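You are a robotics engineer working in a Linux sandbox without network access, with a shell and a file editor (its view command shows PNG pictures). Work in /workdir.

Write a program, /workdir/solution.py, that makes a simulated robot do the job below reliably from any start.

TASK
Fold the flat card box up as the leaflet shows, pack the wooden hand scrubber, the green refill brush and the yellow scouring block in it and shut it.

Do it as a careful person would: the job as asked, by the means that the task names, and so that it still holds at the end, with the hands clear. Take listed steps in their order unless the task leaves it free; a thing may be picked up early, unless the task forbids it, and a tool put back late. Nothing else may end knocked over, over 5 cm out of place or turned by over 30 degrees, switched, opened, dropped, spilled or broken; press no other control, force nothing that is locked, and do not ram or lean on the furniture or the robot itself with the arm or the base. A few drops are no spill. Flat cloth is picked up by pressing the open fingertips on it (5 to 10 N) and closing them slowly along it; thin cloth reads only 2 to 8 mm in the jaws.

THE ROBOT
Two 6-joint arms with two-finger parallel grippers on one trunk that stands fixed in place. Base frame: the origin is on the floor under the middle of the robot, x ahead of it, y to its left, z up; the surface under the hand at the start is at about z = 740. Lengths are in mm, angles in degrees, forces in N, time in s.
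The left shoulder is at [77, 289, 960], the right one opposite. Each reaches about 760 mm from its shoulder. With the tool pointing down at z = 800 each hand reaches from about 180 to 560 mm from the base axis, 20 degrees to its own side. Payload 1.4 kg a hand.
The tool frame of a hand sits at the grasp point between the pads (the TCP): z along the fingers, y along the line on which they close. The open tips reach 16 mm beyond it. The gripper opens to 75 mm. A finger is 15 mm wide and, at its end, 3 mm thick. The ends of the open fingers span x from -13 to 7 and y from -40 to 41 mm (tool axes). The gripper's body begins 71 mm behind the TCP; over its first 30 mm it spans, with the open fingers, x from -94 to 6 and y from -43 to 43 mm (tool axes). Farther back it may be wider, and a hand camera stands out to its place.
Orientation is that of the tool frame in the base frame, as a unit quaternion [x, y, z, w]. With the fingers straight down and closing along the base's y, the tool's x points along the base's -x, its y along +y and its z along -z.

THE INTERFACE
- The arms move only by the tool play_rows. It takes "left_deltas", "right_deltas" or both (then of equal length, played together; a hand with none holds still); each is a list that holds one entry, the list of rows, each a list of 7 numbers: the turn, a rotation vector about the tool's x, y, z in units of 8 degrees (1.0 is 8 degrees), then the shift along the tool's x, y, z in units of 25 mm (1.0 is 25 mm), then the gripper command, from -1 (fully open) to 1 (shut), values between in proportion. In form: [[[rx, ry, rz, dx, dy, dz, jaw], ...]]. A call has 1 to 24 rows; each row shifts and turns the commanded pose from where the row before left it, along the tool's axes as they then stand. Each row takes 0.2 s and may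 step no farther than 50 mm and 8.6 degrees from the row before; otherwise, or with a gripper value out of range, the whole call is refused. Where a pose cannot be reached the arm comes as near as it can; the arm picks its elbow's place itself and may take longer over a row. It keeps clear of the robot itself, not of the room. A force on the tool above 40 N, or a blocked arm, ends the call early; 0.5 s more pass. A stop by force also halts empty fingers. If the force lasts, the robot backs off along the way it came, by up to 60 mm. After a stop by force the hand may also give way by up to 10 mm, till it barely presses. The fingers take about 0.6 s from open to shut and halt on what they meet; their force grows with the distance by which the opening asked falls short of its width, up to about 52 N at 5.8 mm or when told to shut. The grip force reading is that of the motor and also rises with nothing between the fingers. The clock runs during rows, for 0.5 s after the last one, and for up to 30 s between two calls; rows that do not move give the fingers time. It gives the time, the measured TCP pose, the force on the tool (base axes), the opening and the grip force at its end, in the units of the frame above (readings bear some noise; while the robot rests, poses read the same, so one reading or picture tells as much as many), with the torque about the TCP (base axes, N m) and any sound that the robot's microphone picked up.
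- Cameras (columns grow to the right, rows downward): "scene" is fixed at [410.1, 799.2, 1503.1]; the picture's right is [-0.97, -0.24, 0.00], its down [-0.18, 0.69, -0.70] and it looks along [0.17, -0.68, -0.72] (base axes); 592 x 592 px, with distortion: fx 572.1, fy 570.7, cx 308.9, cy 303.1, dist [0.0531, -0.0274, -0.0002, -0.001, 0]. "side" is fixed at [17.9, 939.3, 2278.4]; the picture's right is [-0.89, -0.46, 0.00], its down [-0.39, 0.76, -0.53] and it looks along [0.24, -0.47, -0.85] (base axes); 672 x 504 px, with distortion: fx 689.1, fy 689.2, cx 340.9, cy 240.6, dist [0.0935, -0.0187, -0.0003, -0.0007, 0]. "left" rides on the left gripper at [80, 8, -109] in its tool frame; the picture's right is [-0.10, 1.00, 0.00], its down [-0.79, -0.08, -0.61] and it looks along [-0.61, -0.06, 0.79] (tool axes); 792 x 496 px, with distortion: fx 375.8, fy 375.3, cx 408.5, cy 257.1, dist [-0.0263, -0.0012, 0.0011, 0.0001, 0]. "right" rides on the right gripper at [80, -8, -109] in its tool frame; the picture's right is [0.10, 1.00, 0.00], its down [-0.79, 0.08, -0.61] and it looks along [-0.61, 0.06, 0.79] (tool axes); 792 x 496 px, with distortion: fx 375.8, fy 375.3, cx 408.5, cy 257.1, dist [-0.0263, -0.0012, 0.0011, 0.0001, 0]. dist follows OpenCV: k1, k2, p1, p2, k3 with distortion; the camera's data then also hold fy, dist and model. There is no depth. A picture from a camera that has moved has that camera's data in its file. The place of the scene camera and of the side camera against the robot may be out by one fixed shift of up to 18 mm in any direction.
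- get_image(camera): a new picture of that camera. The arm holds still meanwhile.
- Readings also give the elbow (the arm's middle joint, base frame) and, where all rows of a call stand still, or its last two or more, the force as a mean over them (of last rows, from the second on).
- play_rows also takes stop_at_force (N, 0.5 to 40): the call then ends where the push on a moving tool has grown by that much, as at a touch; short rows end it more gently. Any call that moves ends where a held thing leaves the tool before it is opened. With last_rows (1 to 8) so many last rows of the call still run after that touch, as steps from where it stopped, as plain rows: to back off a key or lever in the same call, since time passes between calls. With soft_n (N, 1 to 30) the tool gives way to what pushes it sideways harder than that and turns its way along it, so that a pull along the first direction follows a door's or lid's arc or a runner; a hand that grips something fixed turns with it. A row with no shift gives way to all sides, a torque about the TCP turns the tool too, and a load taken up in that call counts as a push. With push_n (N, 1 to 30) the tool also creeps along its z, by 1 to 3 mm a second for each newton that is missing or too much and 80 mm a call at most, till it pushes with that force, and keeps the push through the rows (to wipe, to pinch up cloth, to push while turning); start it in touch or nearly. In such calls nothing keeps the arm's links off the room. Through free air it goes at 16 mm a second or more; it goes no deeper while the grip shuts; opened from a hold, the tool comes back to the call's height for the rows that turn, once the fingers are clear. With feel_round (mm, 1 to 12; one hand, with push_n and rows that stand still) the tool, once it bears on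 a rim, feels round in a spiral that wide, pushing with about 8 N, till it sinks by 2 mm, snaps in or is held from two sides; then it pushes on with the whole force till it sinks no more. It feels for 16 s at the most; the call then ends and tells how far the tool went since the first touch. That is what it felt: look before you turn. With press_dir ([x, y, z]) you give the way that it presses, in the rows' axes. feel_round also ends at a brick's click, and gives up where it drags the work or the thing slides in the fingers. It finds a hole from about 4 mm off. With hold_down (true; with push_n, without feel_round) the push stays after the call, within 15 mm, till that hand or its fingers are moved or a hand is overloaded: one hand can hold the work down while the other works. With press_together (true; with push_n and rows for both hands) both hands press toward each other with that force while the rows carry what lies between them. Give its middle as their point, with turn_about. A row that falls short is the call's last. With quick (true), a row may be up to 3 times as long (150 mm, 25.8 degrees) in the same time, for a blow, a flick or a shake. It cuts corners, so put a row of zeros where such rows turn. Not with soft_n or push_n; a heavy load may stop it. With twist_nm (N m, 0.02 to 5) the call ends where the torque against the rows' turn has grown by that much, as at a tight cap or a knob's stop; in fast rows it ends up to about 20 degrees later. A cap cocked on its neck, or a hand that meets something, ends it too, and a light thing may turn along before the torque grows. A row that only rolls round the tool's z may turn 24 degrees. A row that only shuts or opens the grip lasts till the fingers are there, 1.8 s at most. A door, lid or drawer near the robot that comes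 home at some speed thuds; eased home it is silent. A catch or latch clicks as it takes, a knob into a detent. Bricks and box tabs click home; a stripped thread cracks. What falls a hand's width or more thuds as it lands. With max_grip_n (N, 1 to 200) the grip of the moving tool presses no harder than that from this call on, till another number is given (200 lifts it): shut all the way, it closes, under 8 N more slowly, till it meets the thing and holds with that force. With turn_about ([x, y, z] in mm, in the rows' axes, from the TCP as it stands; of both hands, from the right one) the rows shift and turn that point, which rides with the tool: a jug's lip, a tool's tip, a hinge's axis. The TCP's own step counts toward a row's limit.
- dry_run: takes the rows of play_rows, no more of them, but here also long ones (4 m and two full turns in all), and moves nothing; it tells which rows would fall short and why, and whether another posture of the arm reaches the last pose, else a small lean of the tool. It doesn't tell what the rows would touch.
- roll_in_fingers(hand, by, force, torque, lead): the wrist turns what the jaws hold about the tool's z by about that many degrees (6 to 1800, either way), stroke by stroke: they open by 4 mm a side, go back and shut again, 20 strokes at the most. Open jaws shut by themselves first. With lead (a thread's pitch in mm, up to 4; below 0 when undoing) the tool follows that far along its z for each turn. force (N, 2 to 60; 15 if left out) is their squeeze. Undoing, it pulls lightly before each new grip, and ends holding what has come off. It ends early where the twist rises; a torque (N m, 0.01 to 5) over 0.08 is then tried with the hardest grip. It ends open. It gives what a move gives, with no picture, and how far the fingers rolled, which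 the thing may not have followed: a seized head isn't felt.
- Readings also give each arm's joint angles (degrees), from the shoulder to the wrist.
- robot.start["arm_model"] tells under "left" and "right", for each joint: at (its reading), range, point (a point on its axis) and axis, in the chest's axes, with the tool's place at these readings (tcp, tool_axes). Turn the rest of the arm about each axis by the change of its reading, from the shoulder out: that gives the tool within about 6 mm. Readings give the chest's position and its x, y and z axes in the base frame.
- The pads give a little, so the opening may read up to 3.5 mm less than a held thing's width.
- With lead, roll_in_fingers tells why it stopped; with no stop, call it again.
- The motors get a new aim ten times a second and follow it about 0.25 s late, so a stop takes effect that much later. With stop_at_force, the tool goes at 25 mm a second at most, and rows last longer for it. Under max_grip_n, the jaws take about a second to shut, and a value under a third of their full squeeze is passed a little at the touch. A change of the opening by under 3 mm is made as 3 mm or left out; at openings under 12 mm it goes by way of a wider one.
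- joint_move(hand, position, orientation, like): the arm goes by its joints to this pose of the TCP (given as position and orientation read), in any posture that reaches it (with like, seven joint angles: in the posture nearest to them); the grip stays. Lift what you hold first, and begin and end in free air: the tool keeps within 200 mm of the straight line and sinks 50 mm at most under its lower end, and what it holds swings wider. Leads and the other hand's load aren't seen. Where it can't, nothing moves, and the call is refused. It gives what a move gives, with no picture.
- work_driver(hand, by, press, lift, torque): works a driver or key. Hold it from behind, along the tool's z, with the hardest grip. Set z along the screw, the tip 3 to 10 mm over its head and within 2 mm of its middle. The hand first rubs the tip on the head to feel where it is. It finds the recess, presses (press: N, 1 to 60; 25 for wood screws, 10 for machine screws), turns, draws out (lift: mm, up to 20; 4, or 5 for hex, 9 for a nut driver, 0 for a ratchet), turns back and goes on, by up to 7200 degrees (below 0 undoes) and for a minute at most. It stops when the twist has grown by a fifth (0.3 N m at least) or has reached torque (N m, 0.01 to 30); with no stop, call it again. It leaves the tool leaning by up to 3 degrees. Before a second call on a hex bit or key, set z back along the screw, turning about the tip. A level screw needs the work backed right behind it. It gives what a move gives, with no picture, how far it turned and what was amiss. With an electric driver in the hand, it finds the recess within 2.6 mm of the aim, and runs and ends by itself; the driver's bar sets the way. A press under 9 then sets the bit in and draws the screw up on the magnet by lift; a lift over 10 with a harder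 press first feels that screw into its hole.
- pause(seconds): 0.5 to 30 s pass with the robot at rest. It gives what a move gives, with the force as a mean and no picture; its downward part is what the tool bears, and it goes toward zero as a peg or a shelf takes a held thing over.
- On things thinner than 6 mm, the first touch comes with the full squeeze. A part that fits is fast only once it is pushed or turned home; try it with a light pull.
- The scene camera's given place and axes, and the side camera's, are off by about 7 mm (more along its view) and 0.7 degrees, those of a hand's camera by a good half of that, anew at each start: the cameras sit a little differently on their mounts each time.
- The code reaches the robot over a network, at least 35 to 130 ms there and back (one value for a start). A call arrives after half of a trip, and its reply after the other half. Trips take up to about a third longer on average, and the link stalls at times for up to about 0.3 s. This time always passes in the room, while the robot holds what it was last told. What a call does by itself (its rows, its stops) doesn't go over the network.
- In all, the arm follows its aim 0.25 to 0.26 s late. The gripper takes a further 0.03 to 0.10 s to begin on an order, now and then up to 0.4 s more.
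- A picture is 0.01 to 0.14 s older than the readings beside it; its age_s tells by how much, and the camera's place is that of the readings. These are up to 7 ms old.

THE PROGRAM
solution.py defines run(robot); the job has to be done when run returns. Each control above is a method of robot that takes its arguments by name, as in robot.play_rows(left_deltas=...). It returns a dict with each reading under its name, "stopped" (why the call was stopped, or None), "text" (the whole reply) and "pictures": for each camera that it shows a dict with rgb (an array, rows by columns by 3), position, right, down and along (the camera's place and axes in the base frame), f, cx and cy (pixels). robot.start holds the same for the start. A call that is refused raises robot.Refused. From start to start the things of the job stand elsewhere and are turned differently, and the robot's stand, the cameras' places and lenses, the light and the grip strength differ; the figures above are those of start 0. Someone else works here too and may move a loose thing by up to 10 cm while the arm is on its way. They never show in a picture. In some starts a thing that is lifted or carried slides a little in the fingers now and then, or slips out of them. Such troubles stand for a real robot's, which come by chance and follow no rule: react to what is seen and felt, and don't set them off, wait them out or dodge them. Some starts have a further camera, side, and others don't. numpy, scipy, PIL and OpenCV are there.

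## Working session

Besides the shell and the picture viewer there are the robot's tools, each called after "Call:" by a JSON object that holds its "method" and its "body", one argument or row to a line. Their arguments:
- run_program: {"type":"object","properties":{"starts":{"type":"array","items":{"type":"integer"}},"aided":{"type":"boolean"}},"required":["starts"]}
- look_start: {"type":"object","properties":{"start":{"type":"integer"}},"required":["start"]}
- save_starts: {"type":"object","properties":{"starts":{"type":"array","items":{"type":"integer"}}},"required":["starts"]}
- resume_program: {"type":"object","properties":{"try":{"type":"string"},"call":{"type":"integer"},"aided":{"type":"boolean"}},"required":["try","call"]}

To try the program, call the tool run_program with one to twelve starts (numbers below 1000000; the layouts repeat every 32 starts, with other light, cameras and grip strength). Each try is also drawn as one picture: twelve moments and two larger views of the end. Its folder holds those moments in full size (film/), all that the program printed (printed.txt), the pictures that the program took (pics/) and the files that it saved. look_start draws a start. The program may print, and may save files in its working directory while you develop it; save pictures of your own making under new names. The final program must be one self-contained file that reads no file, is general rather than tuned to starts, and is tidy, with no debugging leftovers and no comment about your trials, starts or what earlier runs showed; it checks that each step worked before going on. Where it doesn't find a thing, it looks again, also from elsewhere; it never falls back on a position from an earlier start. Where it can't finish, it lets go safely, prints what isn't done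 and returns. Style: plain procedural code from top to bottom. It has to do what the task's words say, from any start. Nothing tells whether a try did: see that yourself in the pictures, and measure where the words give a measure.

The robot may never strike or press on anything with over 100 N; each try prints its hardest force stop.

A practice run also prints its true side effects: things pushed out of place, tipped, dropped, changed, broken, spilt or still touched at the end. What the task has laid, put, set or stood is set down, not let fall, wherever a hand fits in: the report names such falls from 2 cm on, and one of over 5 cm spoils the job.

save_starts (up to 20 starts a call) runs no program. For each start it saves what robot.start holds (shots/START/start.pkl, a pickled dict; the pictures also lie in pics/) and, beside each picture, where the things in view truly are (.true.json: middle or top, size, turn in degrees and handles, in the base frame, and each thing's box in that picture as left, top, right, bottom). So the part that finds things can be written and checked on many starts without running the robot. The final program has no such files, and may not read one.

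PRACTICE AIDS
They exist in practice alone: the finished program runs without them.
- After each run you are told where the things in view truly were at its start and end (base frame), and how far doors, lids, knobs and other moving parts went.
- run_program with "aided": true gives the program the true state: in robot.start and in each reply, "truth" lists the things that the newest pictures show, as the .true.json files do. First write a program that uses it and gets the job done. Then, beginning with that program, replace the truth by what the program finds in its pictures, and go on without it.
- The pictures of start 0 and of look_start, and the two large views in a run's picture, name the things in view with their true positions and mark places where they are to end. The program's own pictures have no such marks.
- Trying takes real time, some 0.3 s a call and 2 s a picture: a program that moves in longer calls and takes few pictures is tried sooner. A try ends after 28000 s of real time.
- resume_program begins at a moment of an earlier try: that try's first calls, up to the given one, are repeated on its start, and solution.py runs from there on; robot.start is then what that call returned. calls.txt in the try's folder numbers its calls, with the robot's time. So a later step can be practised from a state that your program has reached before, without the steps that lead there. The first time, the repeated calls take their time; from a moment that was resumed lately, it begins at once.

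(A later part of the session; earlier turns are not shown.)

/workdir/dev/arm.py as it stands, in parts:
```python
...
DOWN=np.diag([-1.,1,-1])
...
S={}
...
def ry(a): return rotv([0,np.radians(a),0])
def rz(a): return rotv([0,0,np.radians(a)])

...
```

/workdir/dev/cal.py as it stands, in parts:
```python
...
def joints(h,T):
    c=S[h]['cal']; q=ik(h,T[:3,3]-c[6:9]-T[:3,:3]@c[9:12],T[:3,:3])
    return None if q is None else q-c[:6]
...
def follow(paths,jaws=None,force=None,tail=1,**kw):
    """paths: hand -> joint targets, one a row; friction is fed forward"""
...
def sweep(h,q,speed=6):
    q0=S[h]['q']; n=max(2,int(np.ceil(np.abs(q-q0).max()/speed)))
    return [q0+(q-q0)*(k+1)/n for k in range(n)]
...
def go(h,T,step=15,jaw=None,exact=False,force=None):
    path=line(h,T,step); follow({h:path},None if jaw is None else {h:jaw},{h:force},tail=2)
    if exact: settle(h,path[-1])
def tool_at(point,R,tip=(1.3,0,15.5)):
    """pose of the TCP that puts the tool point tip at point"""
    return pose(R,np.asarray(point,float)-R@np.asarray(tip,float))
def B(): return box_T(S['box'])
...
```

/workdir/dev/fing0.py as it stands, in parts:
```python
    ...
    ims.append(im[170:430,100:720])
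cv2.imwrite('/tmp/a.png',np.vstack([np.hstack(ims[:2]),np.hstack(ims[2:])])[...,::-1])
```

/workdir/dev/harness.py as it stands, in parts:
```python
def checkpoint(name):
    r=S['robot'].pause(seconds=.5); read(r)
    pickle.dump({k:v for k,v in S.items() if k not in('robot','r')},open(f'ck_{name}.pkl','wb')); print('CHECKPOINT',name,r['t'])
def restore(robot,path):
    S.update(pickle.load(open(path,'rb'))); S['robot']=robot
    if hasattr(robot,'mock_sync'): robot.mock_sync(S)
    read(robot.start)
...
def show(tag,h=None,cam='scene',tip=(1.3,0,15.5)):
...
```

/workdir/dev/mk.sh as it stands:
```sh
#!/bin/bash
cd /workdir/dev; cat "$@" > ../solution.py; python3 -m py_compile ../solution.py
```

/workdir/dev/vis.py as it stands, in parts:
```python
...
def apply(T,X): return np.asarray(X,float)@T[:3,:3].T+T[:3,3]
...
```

Call:
{"method": "run_program", "body": {
  "starts": [12],
  "aided": true
}}

```text
start 12: the program ran to its end; ended at 99 s after 56 calls; force stops 0; side effects: order box is still touched; picture: runs/009_start12/film.png
truly, at the start (base frame, mm): flat card box middle [370.0, 119.0, 741.0], turned -96.0 degrees; wooden hand scrubber middle [410.0, -338.0, 754.0], turned 14.0 degrees; flat card box inside top [372.0, 119.0, 743.0], turned -96.0 degrees; green refill brush middle [397.0, -254.0, 754.0], turned -170.0 degrees; yellow scouring block middle [379.0, -171.0, 754.0], turned 7.0 degrees; flat card box right front ear middle [255.0, 7.0, 741.0], turned to -0.0 degrees (shut 90.0, open 0.0); flat card box front wall middle [267.0, 130.0, 741.0], turned to -0.0 degrees (shut 90.0, open 0.0); flat card box right side middle [357.0, -3.0, 741.0], turned to 0.0 degrees (shut 90.0, open 0.0); flat card box wall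 top middle [237.0, 133.0, 741.0], turned to -0.0 degrees (shut 90.0, open 0.0); flat card box inner wall middle [208.0, 136.0, 741.0], turned to -0.0 degrees (shut 90.0, open 0.0); flat card box right back ear middle [459.0, -14.0, 741.0], turned to 0.0 degrees (shut 90.0, open 0.0); grey order tray middle [395.0, -254.0, 746.0], turned 10.0 degrees; flat card box left front ear middle [281.0, 252.0, 741.0], turned to -0.0 degrees (shut 90.0, open 0.0); flat card box back wall middle [473.0, 108.0, 741.0], turned to -0.0 degrees (shut 90.0, open 0.0); flat card box left side middle [383.0, 242.0, 741.0], turned to 0.0 degrees (shut 90.0, open 0.0); flat card box left back ear middle [485.0, 231.0, 741.0], turned to 0.0 degrees (shut 90.0, open 0.0)
truly, at the end (base frame, mm): flat card box middle [370.0, 119.0, 741.0], turned -96.0 degrees; wooden hand scrubber middle [410.0, -338.0, 754.0], turned 14.0 degrees; flat card box inside top [372.0, 119.0, 743.0], turned -96.0 degrees; green refill brush middle [397.0, -254.0, 754.0], turned -170.0 degrees; yellow scouring block middle [379.0, -171.0, 754.0], turned 7.0 degrees; flat card box left side middle [383.0, 242.0, 741.0], turned to 0.0 degrees (shut 90.0, open 0.0); flat card box right side middle [357.0, -3.0, 741.0], turned to 0.0 degrees (shut 90.0, open 0.0); flat card box left back ear middle [485.0, 231.0, 741.0], turned to 0.0 degrees (shut 90.0, open 0.0); flat card box front wall middle [267.0, 130.0, 741.0], turned to -0.0 degrees (shut 90.0, open 0.0); flat card box back wall middle [473.0, 109.0, 741.0], turned to 0.0 degrees (shut 90.0, open 0.0); flat card box left front ear middle [281.0, 252.0, 742.0], turned to -0.0 degrees (shut 90.0, open 0.0); flat card box right front ear middle [255.0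, 8.0, 742.0], turned to -0.0 degrees (shut 90.0, open 0.0); flat card box right back ear middle [459.0, -14.0, 741.0], turned to 0.0 degrees (shut 90.0, open 0.0); flat card box wall top middle [237.0, 133.0, 742.0], turned to -0.0 degrees (shut 90.0, open 0.0); flat card box inner wall middle [208.0, 136.0, 741.0], turned to -0.0 degrees (shut 90.0, open 0.0); flat card box left lid wing middle [585.0, 210.0, 742.0], turned to -0.0 degrees (shut 90.0, open 0.0)
truly, parts that move: flat card box right front ear turns from 90 (shut) to 0 (open) degrees: -0 at the start, -0 to -0 on the way, -0 at the end; flat card box front wall turns from 90 (shut) to 0 (open) degrees: -0 at the start, -0 to -0 on the way, -0 at the end; flat card box right side turns from 90 (shut) to 0 (open) degrees: 0 at the start, 0 to 0 on the way, 0 at the end; flat card box wall top turns from 90 (shut) to 0 (open) degrees: -0 at the start, -0 to -0 on the way, -0 at the end; flat card box inner wall turns from 90 (shut) to 0 (open) degrees: -0 at the start, -0 to -0 on the way, -0 at the end; flat card box right back ear turns from 90 (shut) to 0 (open) degrees: 0 at the start, 0 to 0 on the way, 0 at the end; flat card box left front ear turns from 90 (shut) to 0 (open) degrees: -0 at the start, -0 to -0 on the way, -0 at the end; flat card box back wall turns from 90 (shut) to 0 (open) degrees: -0 at the start, -0 to -0 on the way, 0 at the end
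bad view left 83 92 [0.49 1.01 0.5  0.   0.   0.  ]
bad view right 56 88 [0.93 2.62 1.36 0.   0.   0.01]
bad view right 67 72 [1.32 0.56 0.42 0.   0.   0.01]
cal [ -0.16  -0.46  -0.06  -3.15  -0.08   3.53 -12.72   3.27  -0.63   0.08  -0.76   0.75] [-0.38  0.12  0.32  1.   -1.15  0.57  6.69 -2.62 -0.61  0.1   0.86  0.16] [372.04 118.59 -96.08] 7 rms [1.13 1.65 1.   0.27 0.27 0.24]
CHECKPOINT cal 62.8
hold tip [36.4 -6.  -0.3] F [ 3.4 -1.3 14.7]
CHECKPOINT hold 77.3
[ 0.07  0.7  -0.71] [-0.07 -0.7  -0.71]
above box [370, 119, 741] -96.0 t0  tip [-165.1    0.2    8.7] F [ 0.6 -0.  -1.6]
down tip [-165.9    1.9    2.2] F [-1.4  0.1  5.9]
x-158 box [370, 119, 741] -96.0 t0  tip [-165.     2.4    2.1] F [-5.2  4.   4.3]
x-151 box [370, 119, 741] -96.0 t0  tip [-162.2    3.7    2.2] F [-6.3  1.4  2.4]
x-144 box [370, 119, 741] -96.0 t0  tip [-158.4    5.1    2.2] F [-5.   1.4  4. ]
x-137 box [370, 119, 741] -96.0 t0  tip [-157.6    5.3    1.8] F [-9.3  1.2  9.1]
x-130 box [370, 119, 741] -96.0 t0  tip [-151.4    6.9    1.8] F [-8.   1.8  6.5]
x-120 box [370, 119, 741] -96.0 t0  tip [-150.6    7.6    1.6] F [-12.5   2.4  10.8]
end box [370, 119, 741] -96.0 t0
```

```bash
cd /workdir/dev; cat > ck.sh <<'E'
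#!/bin/bash
# list checkpoints of a run with call numbers
d=$(ls -d /workdir/runs/$1*|head -1); grep CHECKPOINT $d/printed.txt | while read a n t; do echo "$d ck_$n call $(awk -v t=$t '$2==t{print $1}' $d/calls.txt|tail -1)"; done
E
chmod +x ck.sh; ./ck.sh 009; cat > e6.py <<'E'
def run(robot):
    restore(robot,'/workdir/runs/009_start12/ck_hold.pkl')
    b=B(); Rb=b[:3,:3]; tip=(1.3,37.5,15.5); h='left'
    for tilt,push in ((20,4),(45,4),(5,4)):
        R=Rb@ry(-tilt)@rz(90)@DOWN; z0=2.4*np.sin(np.radians(tilt))
        follow({h:sweep(h,joints(h,tool_at(apply(b,[-170,0,50]),R,tip)))},{h:-1})
        go(h,tool_at(apply(b,[-154,0,z0+5]),R,tip),exact=True)
        go(h,tool_at(apply(b,[-154,0,z0-1.5]),R,tip)); show('down%d'%tilt,h,None,tip)
        F=Rb@[push,0,0]
        go(h,tool_at(apply(b,[-150,0,z0]),R,tip),force=F); show('push',h,None,tip)
        for a in (4,8,14,22,32):
            p=[-96.5-53.5*np.cos(np.radians(a)),0,z0+53.5*np.sin(np.radians(a))]
            go(h,tool_at(apply(b,p),R,tip),step=2,force=F); show('a%d'%a,h,'left' if a in(8,32) else None,tip)
        go(h,tool_at(apply(b,[-175,0,40]),R,tip)); show('off',h)
        if S['truth']['flat card box left side']['now']>3: break
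    checkpoint('lifted')
E
./mk.sh arm.py vis.py cal.py harness.py e6.py; python3 mock.py 12 | tail -3| cut -c1-200
```

```text
/workdir/runs/009_start12 ck_cal call 28
/workdir/runs/009_start12 ck_hold call 37
off box [370, 119, 741] -96.0 t0  tip [-137.6    0.    43.3] F [ 0.1  0.2 -0.4]
CHECKPOINT lifted 0.0
calls 31
```

Call:
{"method": "resume_program", "body": {
  "try": "009_start12",
  "call": 37,
  "aided": true
}}

```text
start 12: the program crashed; ended at 77 s after 0 calls; force stops 0; side effects: order box is still touched; picture: runs/010_start12/film.png
truly, at the start (base frame, mm): flat card box middle [370.0, 119.0, 741.0], turned -96.0 degrees; wooden hand scrubber middle [410.0, -338.0, 754.0], turned 14.0 degrees; flat card box inside top [372.0, 119.0, 743.0], turned -96.0 degrees; green refill brush middle [397.0, -254.0, 754.0], turned -170.0 degrees; yellow scouring block middle [379.0, -171.0, 754.0], turned 7.0 degrees; flat card box right front ear middle [255.0, 7.0, 741.0], turned to -0.0 degrees (shut 90.0, open 0.0); flat card box front wall middle [267.0, 130.0, 741.0], turned to -0.0 degrees (shut 90.0, open 0.0); flat card box right side middle [357.0, -3.0, 741.0], turned to 0.0 degrees (shut 90.0, open 0.0); flat card box wall top middle [237.0, 133.0, 741.0], turned to -0.0 degrees (shut 90.0, open 0.0); flat card box inner wall middle [208.0, 136.0, 741.0], turned to -0.0 degrees (shut 90.0, open 0.0); flat card box right back ear middle [459.0, -14.0, 741.0], turned to 0.0 degrees (shut 90.0, open 0.0); grey order tray middle [395.0, -254.0, 746.0], turned 10.0 degrees; flat card box left front ear middle [281.0, 252.0, 741.0], turned to -0.0 degrees (shut 90.0, open 0.0); flat card box back wall middle [473.0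, 108.0, 741.0], turned to -0.0 degrees (shut 90.0, open 0.0); flat card box left side middle [383.0, 242.0, 741.0], turned to 0.0 degrees (shut 90.0, open 0.0); flat card box left back ear middle [485.0, 231.0, 741.0], turned to 0.0 degrees (shut 90.0, open 0.0)
truly, at the end (base frame, mm): flat card box middle [370.0, 119.0, 741.0], turned -96.0 degrees; wooden hand scrubber middle [410.0, -338.0, 754.0], turned 14.0 degrees; flat card box inside top [372.0, 119.0, 743.0], turned -96.0 degrees; green refill brush middle [397.0, -254.0, 754.0], turned -170.0 degrees; yellow scouring block middle [379.0, -171.0, 754.0], turned 7.0 degrees; flat card box right side middle [357.0, -3.0, 741.0], turned to 0.0 degrees (shut 90.0, open 0.0); flat card box front wall middle [267.0, 130.0, 741.0], turned to -0.0 degrees (shut 90.0, open 0.0); flat card box back wall middle [473.0, 108.0, 741.0], turned to 0.0 degrees (shut 90.0, open 0.0); flat card box right front ear middle [255.0, 7.0, 742.0], turned to -0.0 degrees (shut 90.0, open 0.0); flat card box right back ear middle [459.0, -14.0, 741.0], turned to 0.0 degrees (shut 90.0, open 0.0); flat card box wall top middle [237.0, 133.0, 742.0], turned to -0.0 degrees (shut 90.0, open 0.0); flat card box left side middle [383.0, 242.0, 741.0], turned to 0.0 degrees (shut 90.0, open 0.0); flat card box inner wall middle [208.0, 136.0, 742.0], turned to -0.0 degrees (shut 90.0, open 0.0); flat card box left front ear middle [281.0, 252.0, 742.0], turned to -0.0 degrees (shut 90.0, open 0.0); flat card box left back ear middle [485.0, 231.0, 741.0], turned to 0.0 degrees (shut 90.0, open 0.0); flat card box lid middle [570.0, 98.0, 741.0], turned to -0.0 degrees (shut 90.0, open 0.0)
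truly, parts that move: flat card box right front ear turns from 90 (shut) to 0 (open) degrees: -0 at the start, -0 to -0 on the way, -0 at the end; flat card box front wall turns from 90 (shut) to 0 (open) degrees: -0 at the start, -0 to -0 on the way, -0 at the end; flat card box right side turns from 90 (shut) to 0 (open) degrees: 0 at the start, 0 to 0 on the way, 0 at the end; flat card box wall top turns from 90 (shut) to 0 (open) degrees: -0 at the start, -0 to -0 on the way, -0 at the end; flat card box inner wall turns from 90 (shut) to 0 (open) degrees: -0 at the start, -0 to -0 on the way, -0 at the end; flat card box right back ear turns from 90 (shut) to 0 (open) degrees: 0 at the start, 0 to 0 on the way, 0 at the end; flat card box left front ear turns from 90 (shut) to 0 (open) degrees: -0 at the start, -0 to -0 on the way, -0 at the end; flat card box back wall turns from 90 (shut) to 0 (open) degrees: -0 at the start, -0 to -0 on the way, 0 at the end
Traceback (most recent call last):
  File "solution.py", line 283, in run
    restore(robot,'/workdir/runs/009_start12/ck_hold.pkl')
    ~~~~~~~^^^^^^^^^^^^^^^^^^^^^^^^^^^^^^^^^^^^^^^^^^^^^^^
  File "solution.py", line 269, in restore
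    if hasattr(robot,'mock_sync'): robot.mock_sync(S)
                                   ~~~~~~~~~~~~~~~^^^
TypeError: Robot.__getattr__.<locals>.call() takes 0 positional arguments but 1 was given
```

```bash
cd /workdir/dev; sed -i "s/if hasattr(robot,'mock_sync')/if type(robot).__name__=='Mock'/" harness.py; ./mk.sh arm.py vis.py cal.py harness.py e6.py
```

```text
(no output)
```

Call:
{"method": "resume_program", "body": {
  "try": "009_start12",
  "call": 37,
  "aided": true
}}

```text
start 12: the program ran to its end; ended at 139 s after 49 calls; force stops 0; side effects: order box is still touched; picture: runs/011_start12/film.png
truly, at the start (base frame, mm): flat card box middle [370.0, 119.0, 741.0], turned -96.0 degrees; wooden hand scrubber middle [410.0, -338.0, 754.0], turned 14.0 degrees; flat card box inside top [372.0, 119.0, 743.0], turned -96.0 degrees; green refill brush middle [397.0, -254.0, 754.0], turned -170.0 degrees; yellow scouring block middle [379.0, -171.0, 754.0], turned 7.0 degrees; flat card box right front ear middle [255.0, 7.0, 741.0], turned to -0.0 degrees (shut 90.0, open 0.0); flat card box front wall middle [267.0, 130.0, 741.0], turned to -0.0 degrees (shut 90.0, open 0.0); flat card box right side middle [357.0, -3.0, 741.0], turned to 0.0 degrees (shut 90.0, open 0.0); flat card box wall top middle [237.0, 133.0, 741.0], turned to -0.0 degrees (shut 90.0, open 0.0); flat card box inner wall middle [208.0, 136.0, 741.0], turned to -0.0 degrees (shut 90.0, open 0.0); flat card box right back ear middle [459.0, -14.0, 741.0], turned to 0.0 degrees (shut 90.0, open 0.0); grey order tray middle [395.0, -254.0, 746.0], turned 10.0 degrees; flat card box left front ear middle [281.0, 252.0, 741.0], turned to -0.0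 degrees (shut 90.0, open 0.0); flat card box back wall middle [473.0, 108.0, 741.0], turned to -0.0 degrees (shut 90.0, open 0.0); flat card box left side middle [383.0, 242.0, 741.0], turned to 0.0 degrees (shut 90.0, open 0.0); flat card box left back ear middle [485.0, 231.0, 741.0], turned to 0.0 degrees (shut 90.0, open 0.0)
truly, at the end (base frame, mm): flat card box middle [370.0, 120.0, 741.0], turned -96.0 degrees; wooden hand scrubber middle [410.0, -338.0, 754.0], turned 14.0 degrees; flat card box inside top [372.0, 119.0, 743.0], turned -96.0 degrees; green refill brush middle [397.0, -254.0, 754.0], turned -170.0 degrees; flat card box left side middle [383.0, 242.0, 742.0], turned to 0.0 degrees (shut 90.0, open 0.0); flat card box right side middle [357.0, -3.0, 742.0], turned to 0.0 degrees (shut 90.0, open 0.0); flat card box front wall middle [267.0, 130.0, 742.0], turned to 0.0 degrees (shut 90.0, open 0.0); flat card box back wall middle [473.0, 109.0, 741.0], turned to 0.0 degrees (shut 90.0, open 0.0); flat card box left front ear middle [281.0, 253.0, 742.0], turned to 0.0 degrees (shut 90.0, open 0.0); flat card box left back ear middle [485.0, 231.0, 742.0], turned to 0.0 degrees (shut 90.0, open 0.0); flat card box right front ear middle [255.0, 8.0, 742.0], turned to 0.0 degrees (shut 90.0, open 0.0); flat card box right back ear middle [459.0, -13.0, 742.0], turned to 0.0 degrees (shut 90.0, open 0.0); flat card box wall top middle [237.0, 133.0, 742.0], turned to -0.0 degrees (shut 90.0, open 0.0); flat card box inner wall middle [208.0, 136.0, 742.0], turned to -0.0 degrees (shut 90.0, open 0.0); flat card box lid middle [570.0, 99.0, 741.0], turned to -0.0 degrees (shut 90.0, open 0.0); flat card box left lid wing middle [585.0, 210.0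, 742.0], turned to 0.0 degrees (shut 90.0, open 0.0)
truly, parts that move: flat card box right front ear turns from 90 (shut) to 0 (open) degrees: -0 at the start, -0 to -0 on the way, 0 at the end; flat card box front wall turns from 90 (shut) to 0 (open) degrees: -0 at the start, -0 to -0 on the way, 0 at the end; flat card box right side turns from 90 (shut) to 0 (open) degrees: 0 at the start, 0 to 0 on the way, 0 at the end; flat card box wall top turns from 90 (shut) to 0 (open) degrees: -0 at the start, -0 to -0 on the way, -0 at the end; flat card box inner wall turns from 90 (shut) to 0 (open) degrees: -0 at the start, -0 to -0 on the way, -0 at the end; flat card box right back ear turns from 90 (shut) to 0 (open) degrees: 0 at the start, 0 to 0 on the way, 0 at the end; flat card box left front ear turns from 90 (shut) to 0 (open) degrees: -0 at the start, -0 to -0 on the way, 0 at the end; flat card box back wall turns from 90 (shut) to 0 (open) degrees: -0 at the start, -0 to -0 on the way, 0 at the end
down20 tip [-153.6    1.2    0.5] F [-1.8  0.8  4.5]
push tip [-151.6    0.2    0.7] F [-6.7  1.   4.1]
a4 tip [-147.8   -0.6    2.5] F [-4.7  4.  -3.3]
a8 box [370, 119, 741] -96.0 t0  tip [-137.4   -2.2   10.7] F [-0.8 -0.5 -1. ]
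a14 tip [-134.9   -2.6   17.3] F [ 0.6  1.4 -1.9]
a22 tip [-132.6   -4.4   22.4] F [ 0.9 -0.1 -2.7]
a32 box [370, 119, 741] -96.0 t0  tip [-125.4   -3.5   31.3] F [-0.4 -0.  -2.3]
off box [370, 119, 741] -96.0 t0  tip [-141.6   -2.7   52.9] F [ 1.5 -1.4 -1.9]
down45 tip [-154.     0.9    2.1] F [-0.  -3.5  3.9]
push tip [-148.6    0.6    2.8] F [-5.8  3.8 -1.2]
a4 tip [-148.8   -3.     3.8] F [-4.   3.2 -2. ]
a8 box [370, 119, 741] -96.0 t0  tip [-141.2   -6.    13.9] F [ 0.2  0.7 -2.7]
a14 tip [-140.5   -3.2   17.7] F [-2.  -0.1 -1.7]
a22 tip [-136.    -0.8   24.5] F [-2.2  3.3 -1.5]
a32 box [370, 119, 741] -96.0 t0  tip [-135.3   -2.7   30.1] F [-2.2  3.8 -2.5]
off box [370, 119, 741] -96.0 t0  tip [-150.    -1.8   65.9] F [ 3.1 -4.3  1.6]
down5 tip [-153.9   -1.9   -0.4] F [-0.2 -4.4  3.5]
push tip [-148.    -1.2   -0.2] F [-2.5 -0.5 -0.3]
a4 tip [-148.2   -1.9    2.8] F [-3.6 -0.1 -3.4]
a8 box [370, 120, 741] -96.0 t0 LS=6 tip [-148.2   -2.3    5. ] F [-3.2  0.1 -3.4]
a14 tip [-147.5   -2.3    8.5] F [-4.3 -1.  -3. ]
a22 tip [-132.8   -1.2   20.7] F [ 0.1 -0.4 -1.9]
a32 box [370, 120, 741] -96.0 t0  tip [-128.5   -1.1   28.1] F [ 0.2 -0.2 -2.3]
off box [370, 120, 741] -96.0 t0  tip [-140.1   -3.8   43.4] F [ 1.8  0.2 -2. ]
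CHECKPOINT lifted 138.8
```

```bash
cd /workdir/dev; cat > sheet.py <<'E'
import sys,glob,cv2,numpy as np
# usage: sheet.py run pattern [cols] [cellw] [x0 y0 x1 y1]
d=sorted(glob.glob('/workdir/runs/%s*'%sys.argv[1]))[0]; F=[]
for p in sys.argv[2].split(','): F+=sorted(glob.glob(d+'/'+p+'*.png'))
cols=int(sys.argv[3]) if len(sys.argv)>3 else 3; w=int(sys.argv[4]) if len(sys.argv)>4 else 520
ims=[]
for f in F:
    im=cv2.imread(f)
    if len(sys.argv)>5: x0,y0,x1,y1=map(int,sys.argv[5:9]); im=im[y0:y1,x0:x1]
    im=(255*(im/255.)**.75).astype(np.uint8); im=cv2.resize(im,(w,int(im.shape[0]*w/im.shape[1])),interpolation=cv2.INTER_CUBIC if w>im.shape[1] else cv2.INTER_AREA)
    cv2.putText(im,f.split('/')[-1][:-4],(4,16),0,.55,(0,255,255),1,cv2.LINE_AA); ims.append(im)
h=max(i.shape[0] for i in ims); W=np.zeros((h*((len(ims)+cols-1)//cols),w*min(cols,len(ims)),3),np.uint8)
for k,im in enumerate(ims): W[k//cols*h:k//cols*h+im.shape[0],k%cols*w:k%cols*w+w]=im
cv2.imwrite('/tmp/a.png',W)
E
python3 sheet.py 011 s06,s02 2 700
```

```text
(no output)
```

View /tmp/a.png

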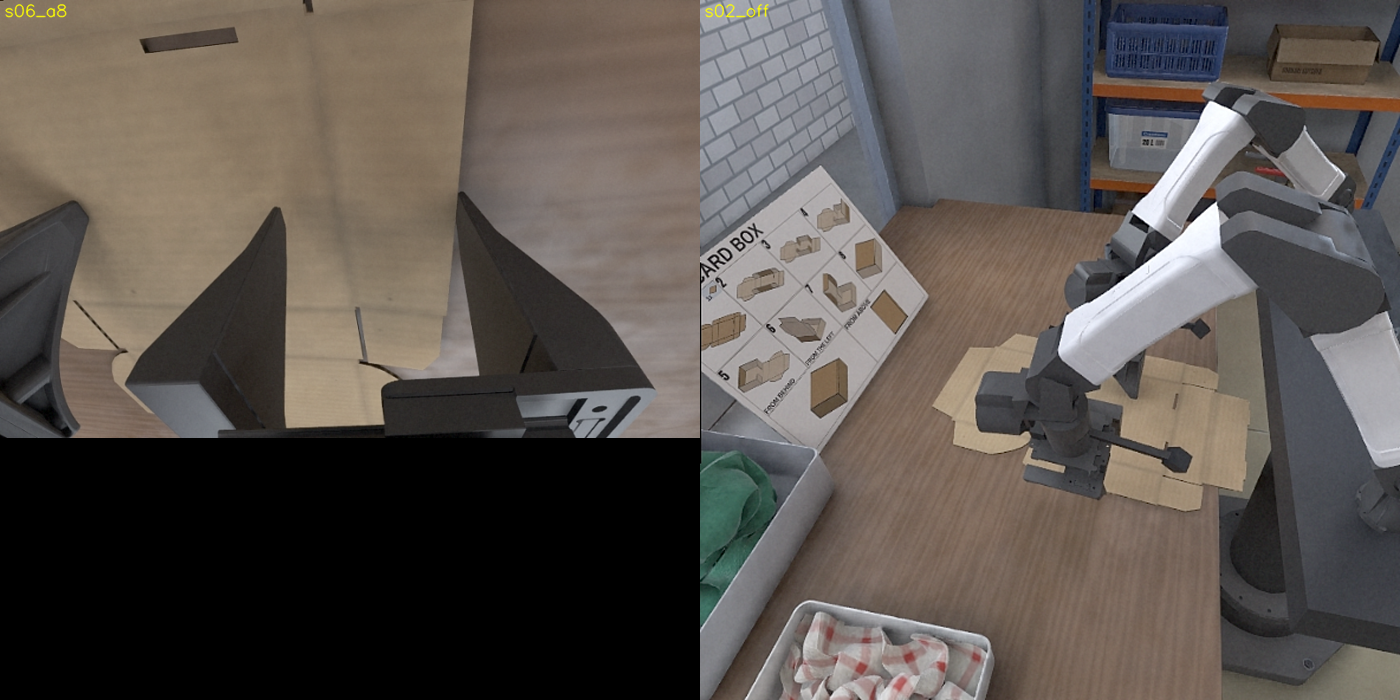

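```bash
cd /workdir; ls; ls dev runs
```

```text
__pycache__
dev
geo.py
ov.py
pics
runs
shots
solution.py
start0
dev:
an4.py
an5.py
arm.py
blank0.py
cal.py
ck.sh
e2.py
e3.py
e4.py
e5.py
e6.py
fing0.py
harness.py
kin0.py
mk.sh
mock.py
mockfix.py
plot.py
sheet.py
vis.py
vlib.py

runs:
003_start1
004_start1
004_start2
005_start1
006_start1
007_start1
008_start12
009_start12
010_start12
011_start12
```

```bash
cd /workdir/dev; cat arm.py; cat vis.py
```

```text
import numpy as np, cv2, pickle
from scipy.spatial.transform import Rotation as Rot
np.set_printoptions(suppress=True,linewidth=200,precision=2)
HANDS=('left','right')
DOWN=np.diag([-1.,1,-1])
JIDX=[0,1,3,4,5,6]
S={}

def rotv(v):
    return cv2.Rodrigues(np.asarray(v,float))[0]
def logm(R):
    return Rot.from_matrix(R).as_rotvec()
def rx(a): return rotv([np.radians(a),0,0])
def ry(a): return rotv([0,np.radians(a),0])
def rz(a): return rotv([0,0,np.radians(a)])

SIDE={'left':1,'right':-1}
LIMITS=np.array([[-148,173],[-88,118],[2,175],[-88,88],[2,178],[-118,118]],float)
UPPER,FORE,FORE_UP,WRIST,TOOL,TOOL_OUT=264.,245.,60.,74.,166.25,44.
def fk(h,q):
    s=SIDE[h]; P=np.zeros((6,3)); A=np.zeros((6,3))
    R=rz(-s*q[0]); P[0]=[60,300*s,960]; A[0]=[0,0,-s]; A[1:4]=R[:,1]
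    P[1]=P[0]+20*R[:,0]
    R=R@ry(q[1]); P[2]=P[1]+UPPER*R[:,2]
    R=R@ry(q[2]-90); P[3]=P[2]+R@[FORE,0,FORE_UP]
    R=R@ry(q[3]-90); P[4]=P[5]=P[3]-WRIST*R[:,2]; A[4]=s*R[:,0]
    R=R@rx(s*(q[4]-90)); A[5]=s*R[:,2]
    R=R@rz(s*q[5])@DOWN
    p=P[5]+R@[TOOL_OUT,0,TOOL]
    return p,R,np.vstack([np.cross(A,p-P).T,A.T]),P
def ik(h,p,R):
    s=SIDE[h]
    w=np.asarray(p,float)-R@[TOOL_OUT,0,TOOL]-[60,300*s,960]
    head=np.degrees(np.arctan2(w[1],w[0]))
    L=rz(-head)@R; z=L[:,2]
    roll=np.degrees(np.arcsin(np.clip(z[1],-1,1))); pitch=np.arctan2(-z[0],-z[2])
    r=np.hypot(w[0],w[1])-20+WRIST*np.sin(pitch); up=w[2]+WRIST*np.cos(pitch)
    d=np.hypot(r,up); fore=np.hypot(FORE,FORE_UP)
    if not abs(UPPER-fore)+20<d<UPPER+fore: return None
    q2=np.degrees(np.arctan2(r,up)-np.arccos((UPPER**2+d*d-fore**2)/(2*UPPER*d)))
    q3=180+np.degrees(np.arctan2(FORE_UP,FORE)-np.arccos((UPPER**2+fore**2-d*d)/(2*UPPER*fore)))
    pitch=np.degrees(pitch)
    M=(ry(pitch)@rx(roll)).T@L@DOWN
    return np.array([-s*head,q2,q3,pitch+180-q2-q3,90+s*roll,s*np.degrees(np.arctan2(M[1,0],M[0,0]))])
def margin(q):
    return -99 if q is None else min((q-LIMITS[:,0]).min(),(LIMITS[:,1]-q).min(),q[2]-25)
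def read(r):
    S['r']=r
    for h in HANDS:
        q=np.array(r[h+'_joint angles'])[JIDX]
        p0,R0,J,_=fk(h,q)
        e=np.r_[np.array(r[h+'_position'])-p0,logm(Rot.from_quat(r[h+'_orientation']).as_matrix()@R0.T)]
        A=np.vstack([J*np.radians(1)/np.array([.1,.1,.1,.001,.001,.001])[:,None],np.eye(6)/0.035])
        S[h]['q']=q+np.linalg.lstsq(A,np.r_[e/np.array([.1,.1,.1,.001,.001,.001]),np.zeros(6)],rcond=None)[0]
def init(robot):
    S['robot']=robot
    for h in HANDS: S[h]=dict(jaw=-1.)
    read(robot.start)
    for h in HANDS: S[h]['qc']=S[h]['q'].copy()
def send(paths,jaws=None,**kw):
    """paths: hand -> list of joint commands, one a row"""
    n=len(next(iter(paths.values())))
    full={h:[] for h in paths}; fj={h:[] for h in (jaws or {})}
    for i in range(n):
        k=1
        for h in paths:
            p0,R0=fk(h,paths[h][i-1] if i else S[h]['qc'])[:2]; p,R=fk(h,paths[h][i])[:2]
            k=max(k,int(np.ceil(np.linalg.norm(p-p0)/45)),int(np.ceil(np.degrees(np.linalg.norm(logm(R0.T@R)))/8)))
        for h in paths:
            q0=paths[h][i-1] if i else S[h]['qc']
            full[h]+=[q0+(paths[h][i]-q0)*(j+1)/k for j in range(k)]
            if h in fj: fj[h]+=[jaws[h][i]]*k
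    paths,jaws=full,fj
    n=len(next(iter(paths.values())))
    for a in range(0,n,24):
        args={}
        for h,path in paths.items():
            p0,R0=fk(h,S[h]['qc'])[:2]; rows=[]
            for i in range(a,min(n,a+24)):
                p,R=fk(h,path[i])[:2]
                if jaws and h in jaws: S[h]['jaw']=float(jaws[h][i])
                rows.append([*map(float,np.degrees(logm(R0.T@R))/8),*map(float,R0.T@(p-p0)/25),S[h]['jaw']])
                p0,R0=p,R; S[h]['qc']=np.array(path[i])
            args[h+'_deltas']=[rows]
        r=S['robot'].play_rows(**args,**kw); read(r)
        if r['stopped']: print('STOP',r['stopped']); break
    return r

BAND=np.array([.42,1.3,.9,.85,.85,.65])
KP=np.array([80,80,80,10,10,10.])*np.pi/180
def meas(h): return fk(h,S[h]['q'])[:2]
def jmove(goals,speed=5,jaw=None,tail=2):
    n=max(2,int(np.ceil(max(np.abs(q-S[h]['q']).max() for h,q in goals.items())/speed)))
    paths={}
    for h,q in goals.items():
        q0=S[h]['qc']; q1=q+BAND*np.clip((q-S[h]['q'])/0.3,-1,1)
        u=np.arange(1,n+1)/n
        paths[h]=[q0+(q1-q0)*t for t in u]+[q1]*tail
    return send(paths,{h:[j]*(n+tail) for h,j in jaw.items()} if jaw else None)
def solve(h,p,R):
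    q=ik(h,p,R)
    return q if margin(q)>1 else None
def frame(z,x):
    z=np.array(z,float);z/=np.linalg.norm(z);x=np.array(x,float);x-=z*(x@z);x/=np.linalg.norm(x)
    return np.array([x,np.cross(z,x),z]).T
def snap(cam):
    g=S['robot'].get_image(camera=cam); S['truth']={t['name']:t for t in g.get('truth',[])} if isinstance(g.get('truth',[]),list) else g['truth']
    return g['pictures'][cam]
from scipy.ndimage import map_coordinates
from scipy.optimize import least_squares
TABLE=740.
def pose(R,t):
    T=np.eye(4); T[:3,:3]=R; T[:3,3]=t; return T
def apply(T,X): return np.asarray(X,float)@T[:3,:3].T+T[:3,3]
def inv(T): return pose(T[:3,:3].T,-T[:3,:3].T@T[:3,3])
def nudge(x,about=(0,0,0)):
    R=rotv(x[3:]); return pose(R,x[:3]+about-R@about)
def cam_pose(pic):
    return pose(Rot.from_matrix(np.array([pic['right'],pic['down'],pic['along']]).T).as_matrix(),pic['position'])
def project(pic,C,X):
    Y=(np.asarray(X,float)-C[:3,3])@C[:3,:3]; z=np.maximum(Y[...,2],1)
    x=np.clip(Y[...,0]/z,-2,2);y=np.clip(Y[...,1]/z,-2,2)
    k1,k2,p1,p2,k3=pic.get('dist',[0]*5)
    r2=x*x+y*y; rc=np.minimum(r2,2); g=1+k1*rc+k2*rc*rc+k3*rc**3
    return np.stack([pic['f']*(x*g+2*p1*x*y+p2*(r2+2*x*x))+pic['cx'],pic.get('fy',pic['f'])*(y*g+p1*(r2+2*y*y)+2*p2*x*y)+pic['cy']],-1)
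def sample(im,uv): return map_coordinates(im,[uv[...,1],uv[...,0]],order=1,mode='nearest')
def peak(d,ts):
    k=d.argmax(1); top=d.max(1)
    w=np.clip(d-.6*top[:,None],0,None)*(np.abs(ts-ts[k][:,None])<2.5)
    return (w*ts).sum(1)/(w.sum(1)+1e-9),top

FINGER=np.array([(10.43,65.19,-68.27),(8.59,44.35,-13.36),(8.06,39.81,14.79),(6.82,37.48,14.88),(-4.24,37.41,14.6),(-38.49,37.6,-29.45)])+[0,0,.6]
def fit_mount(pic,M0):
    spans=[np.linspace(.35,.9,8),np.linspace(.1,.92,8),np.array([.35,.65]),np.linspace(.2,.8,4),np.linspace(.05,.6,8)]
    P=np.vstack([FINGER[i]+t[:,None]*(FINGER[i+1]-FINGER[i]) for i,t in enumerate(spans)])
    T=np.vstack([np.tile(FINGER[i+1]-FINGER[i],(len(t),1)) for i,t in enumerate(spans)])
    sg=np.repeat([1,-1],len(P)); P=np.vstack([P,P*[1,-1,1]]); T=np.vstack([T,T*[1,-1,1]])
    gray=cv2.GaussianBlur(pic['rgb'].astype(np.float32).mean(2),(0,0),.7); x=np.zeros(6)
    for reach in (30,15,8,5,3,3):
        M=nudge(x,M0[:3,3])@M0
        u=project(pic,M,P); t=project(pic,M,P+T*.01)-u
        n=np.stack([-t[:,1],t[:,0]],1)*(sg/np.linalg.norm(t,axis=1))[:,None]
        ts=np.arange(-reach-1.5,reach+1.51,.25); v=sample(gray,u[:,None]+n[:,None]*ts[:,None])
        at,top=peak((v[:,12:]-v[:,:-12])*(v[:,:-12]<np.maximum(60,.6*v[:,12:])),ts[6:-6])
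        seen=u+n*at[:,None]; ok=top>18
        r=least_squares(lambda x:np.r_[((project(pic,nudge(x,M0[:3,3])@M0,P)-seen)*n).sum(1)*ok,x[:3]*.05,x[3:]*60],x,loss='cauchy',f_scale=max(.5,reach/6),x_scale=[1]*3+[.01]*3)
        x=r.x
    return nudge(x,M0[:3,3])@M0,np.mean(ok&(np.abs(r.fun[:-6])<.7))
```

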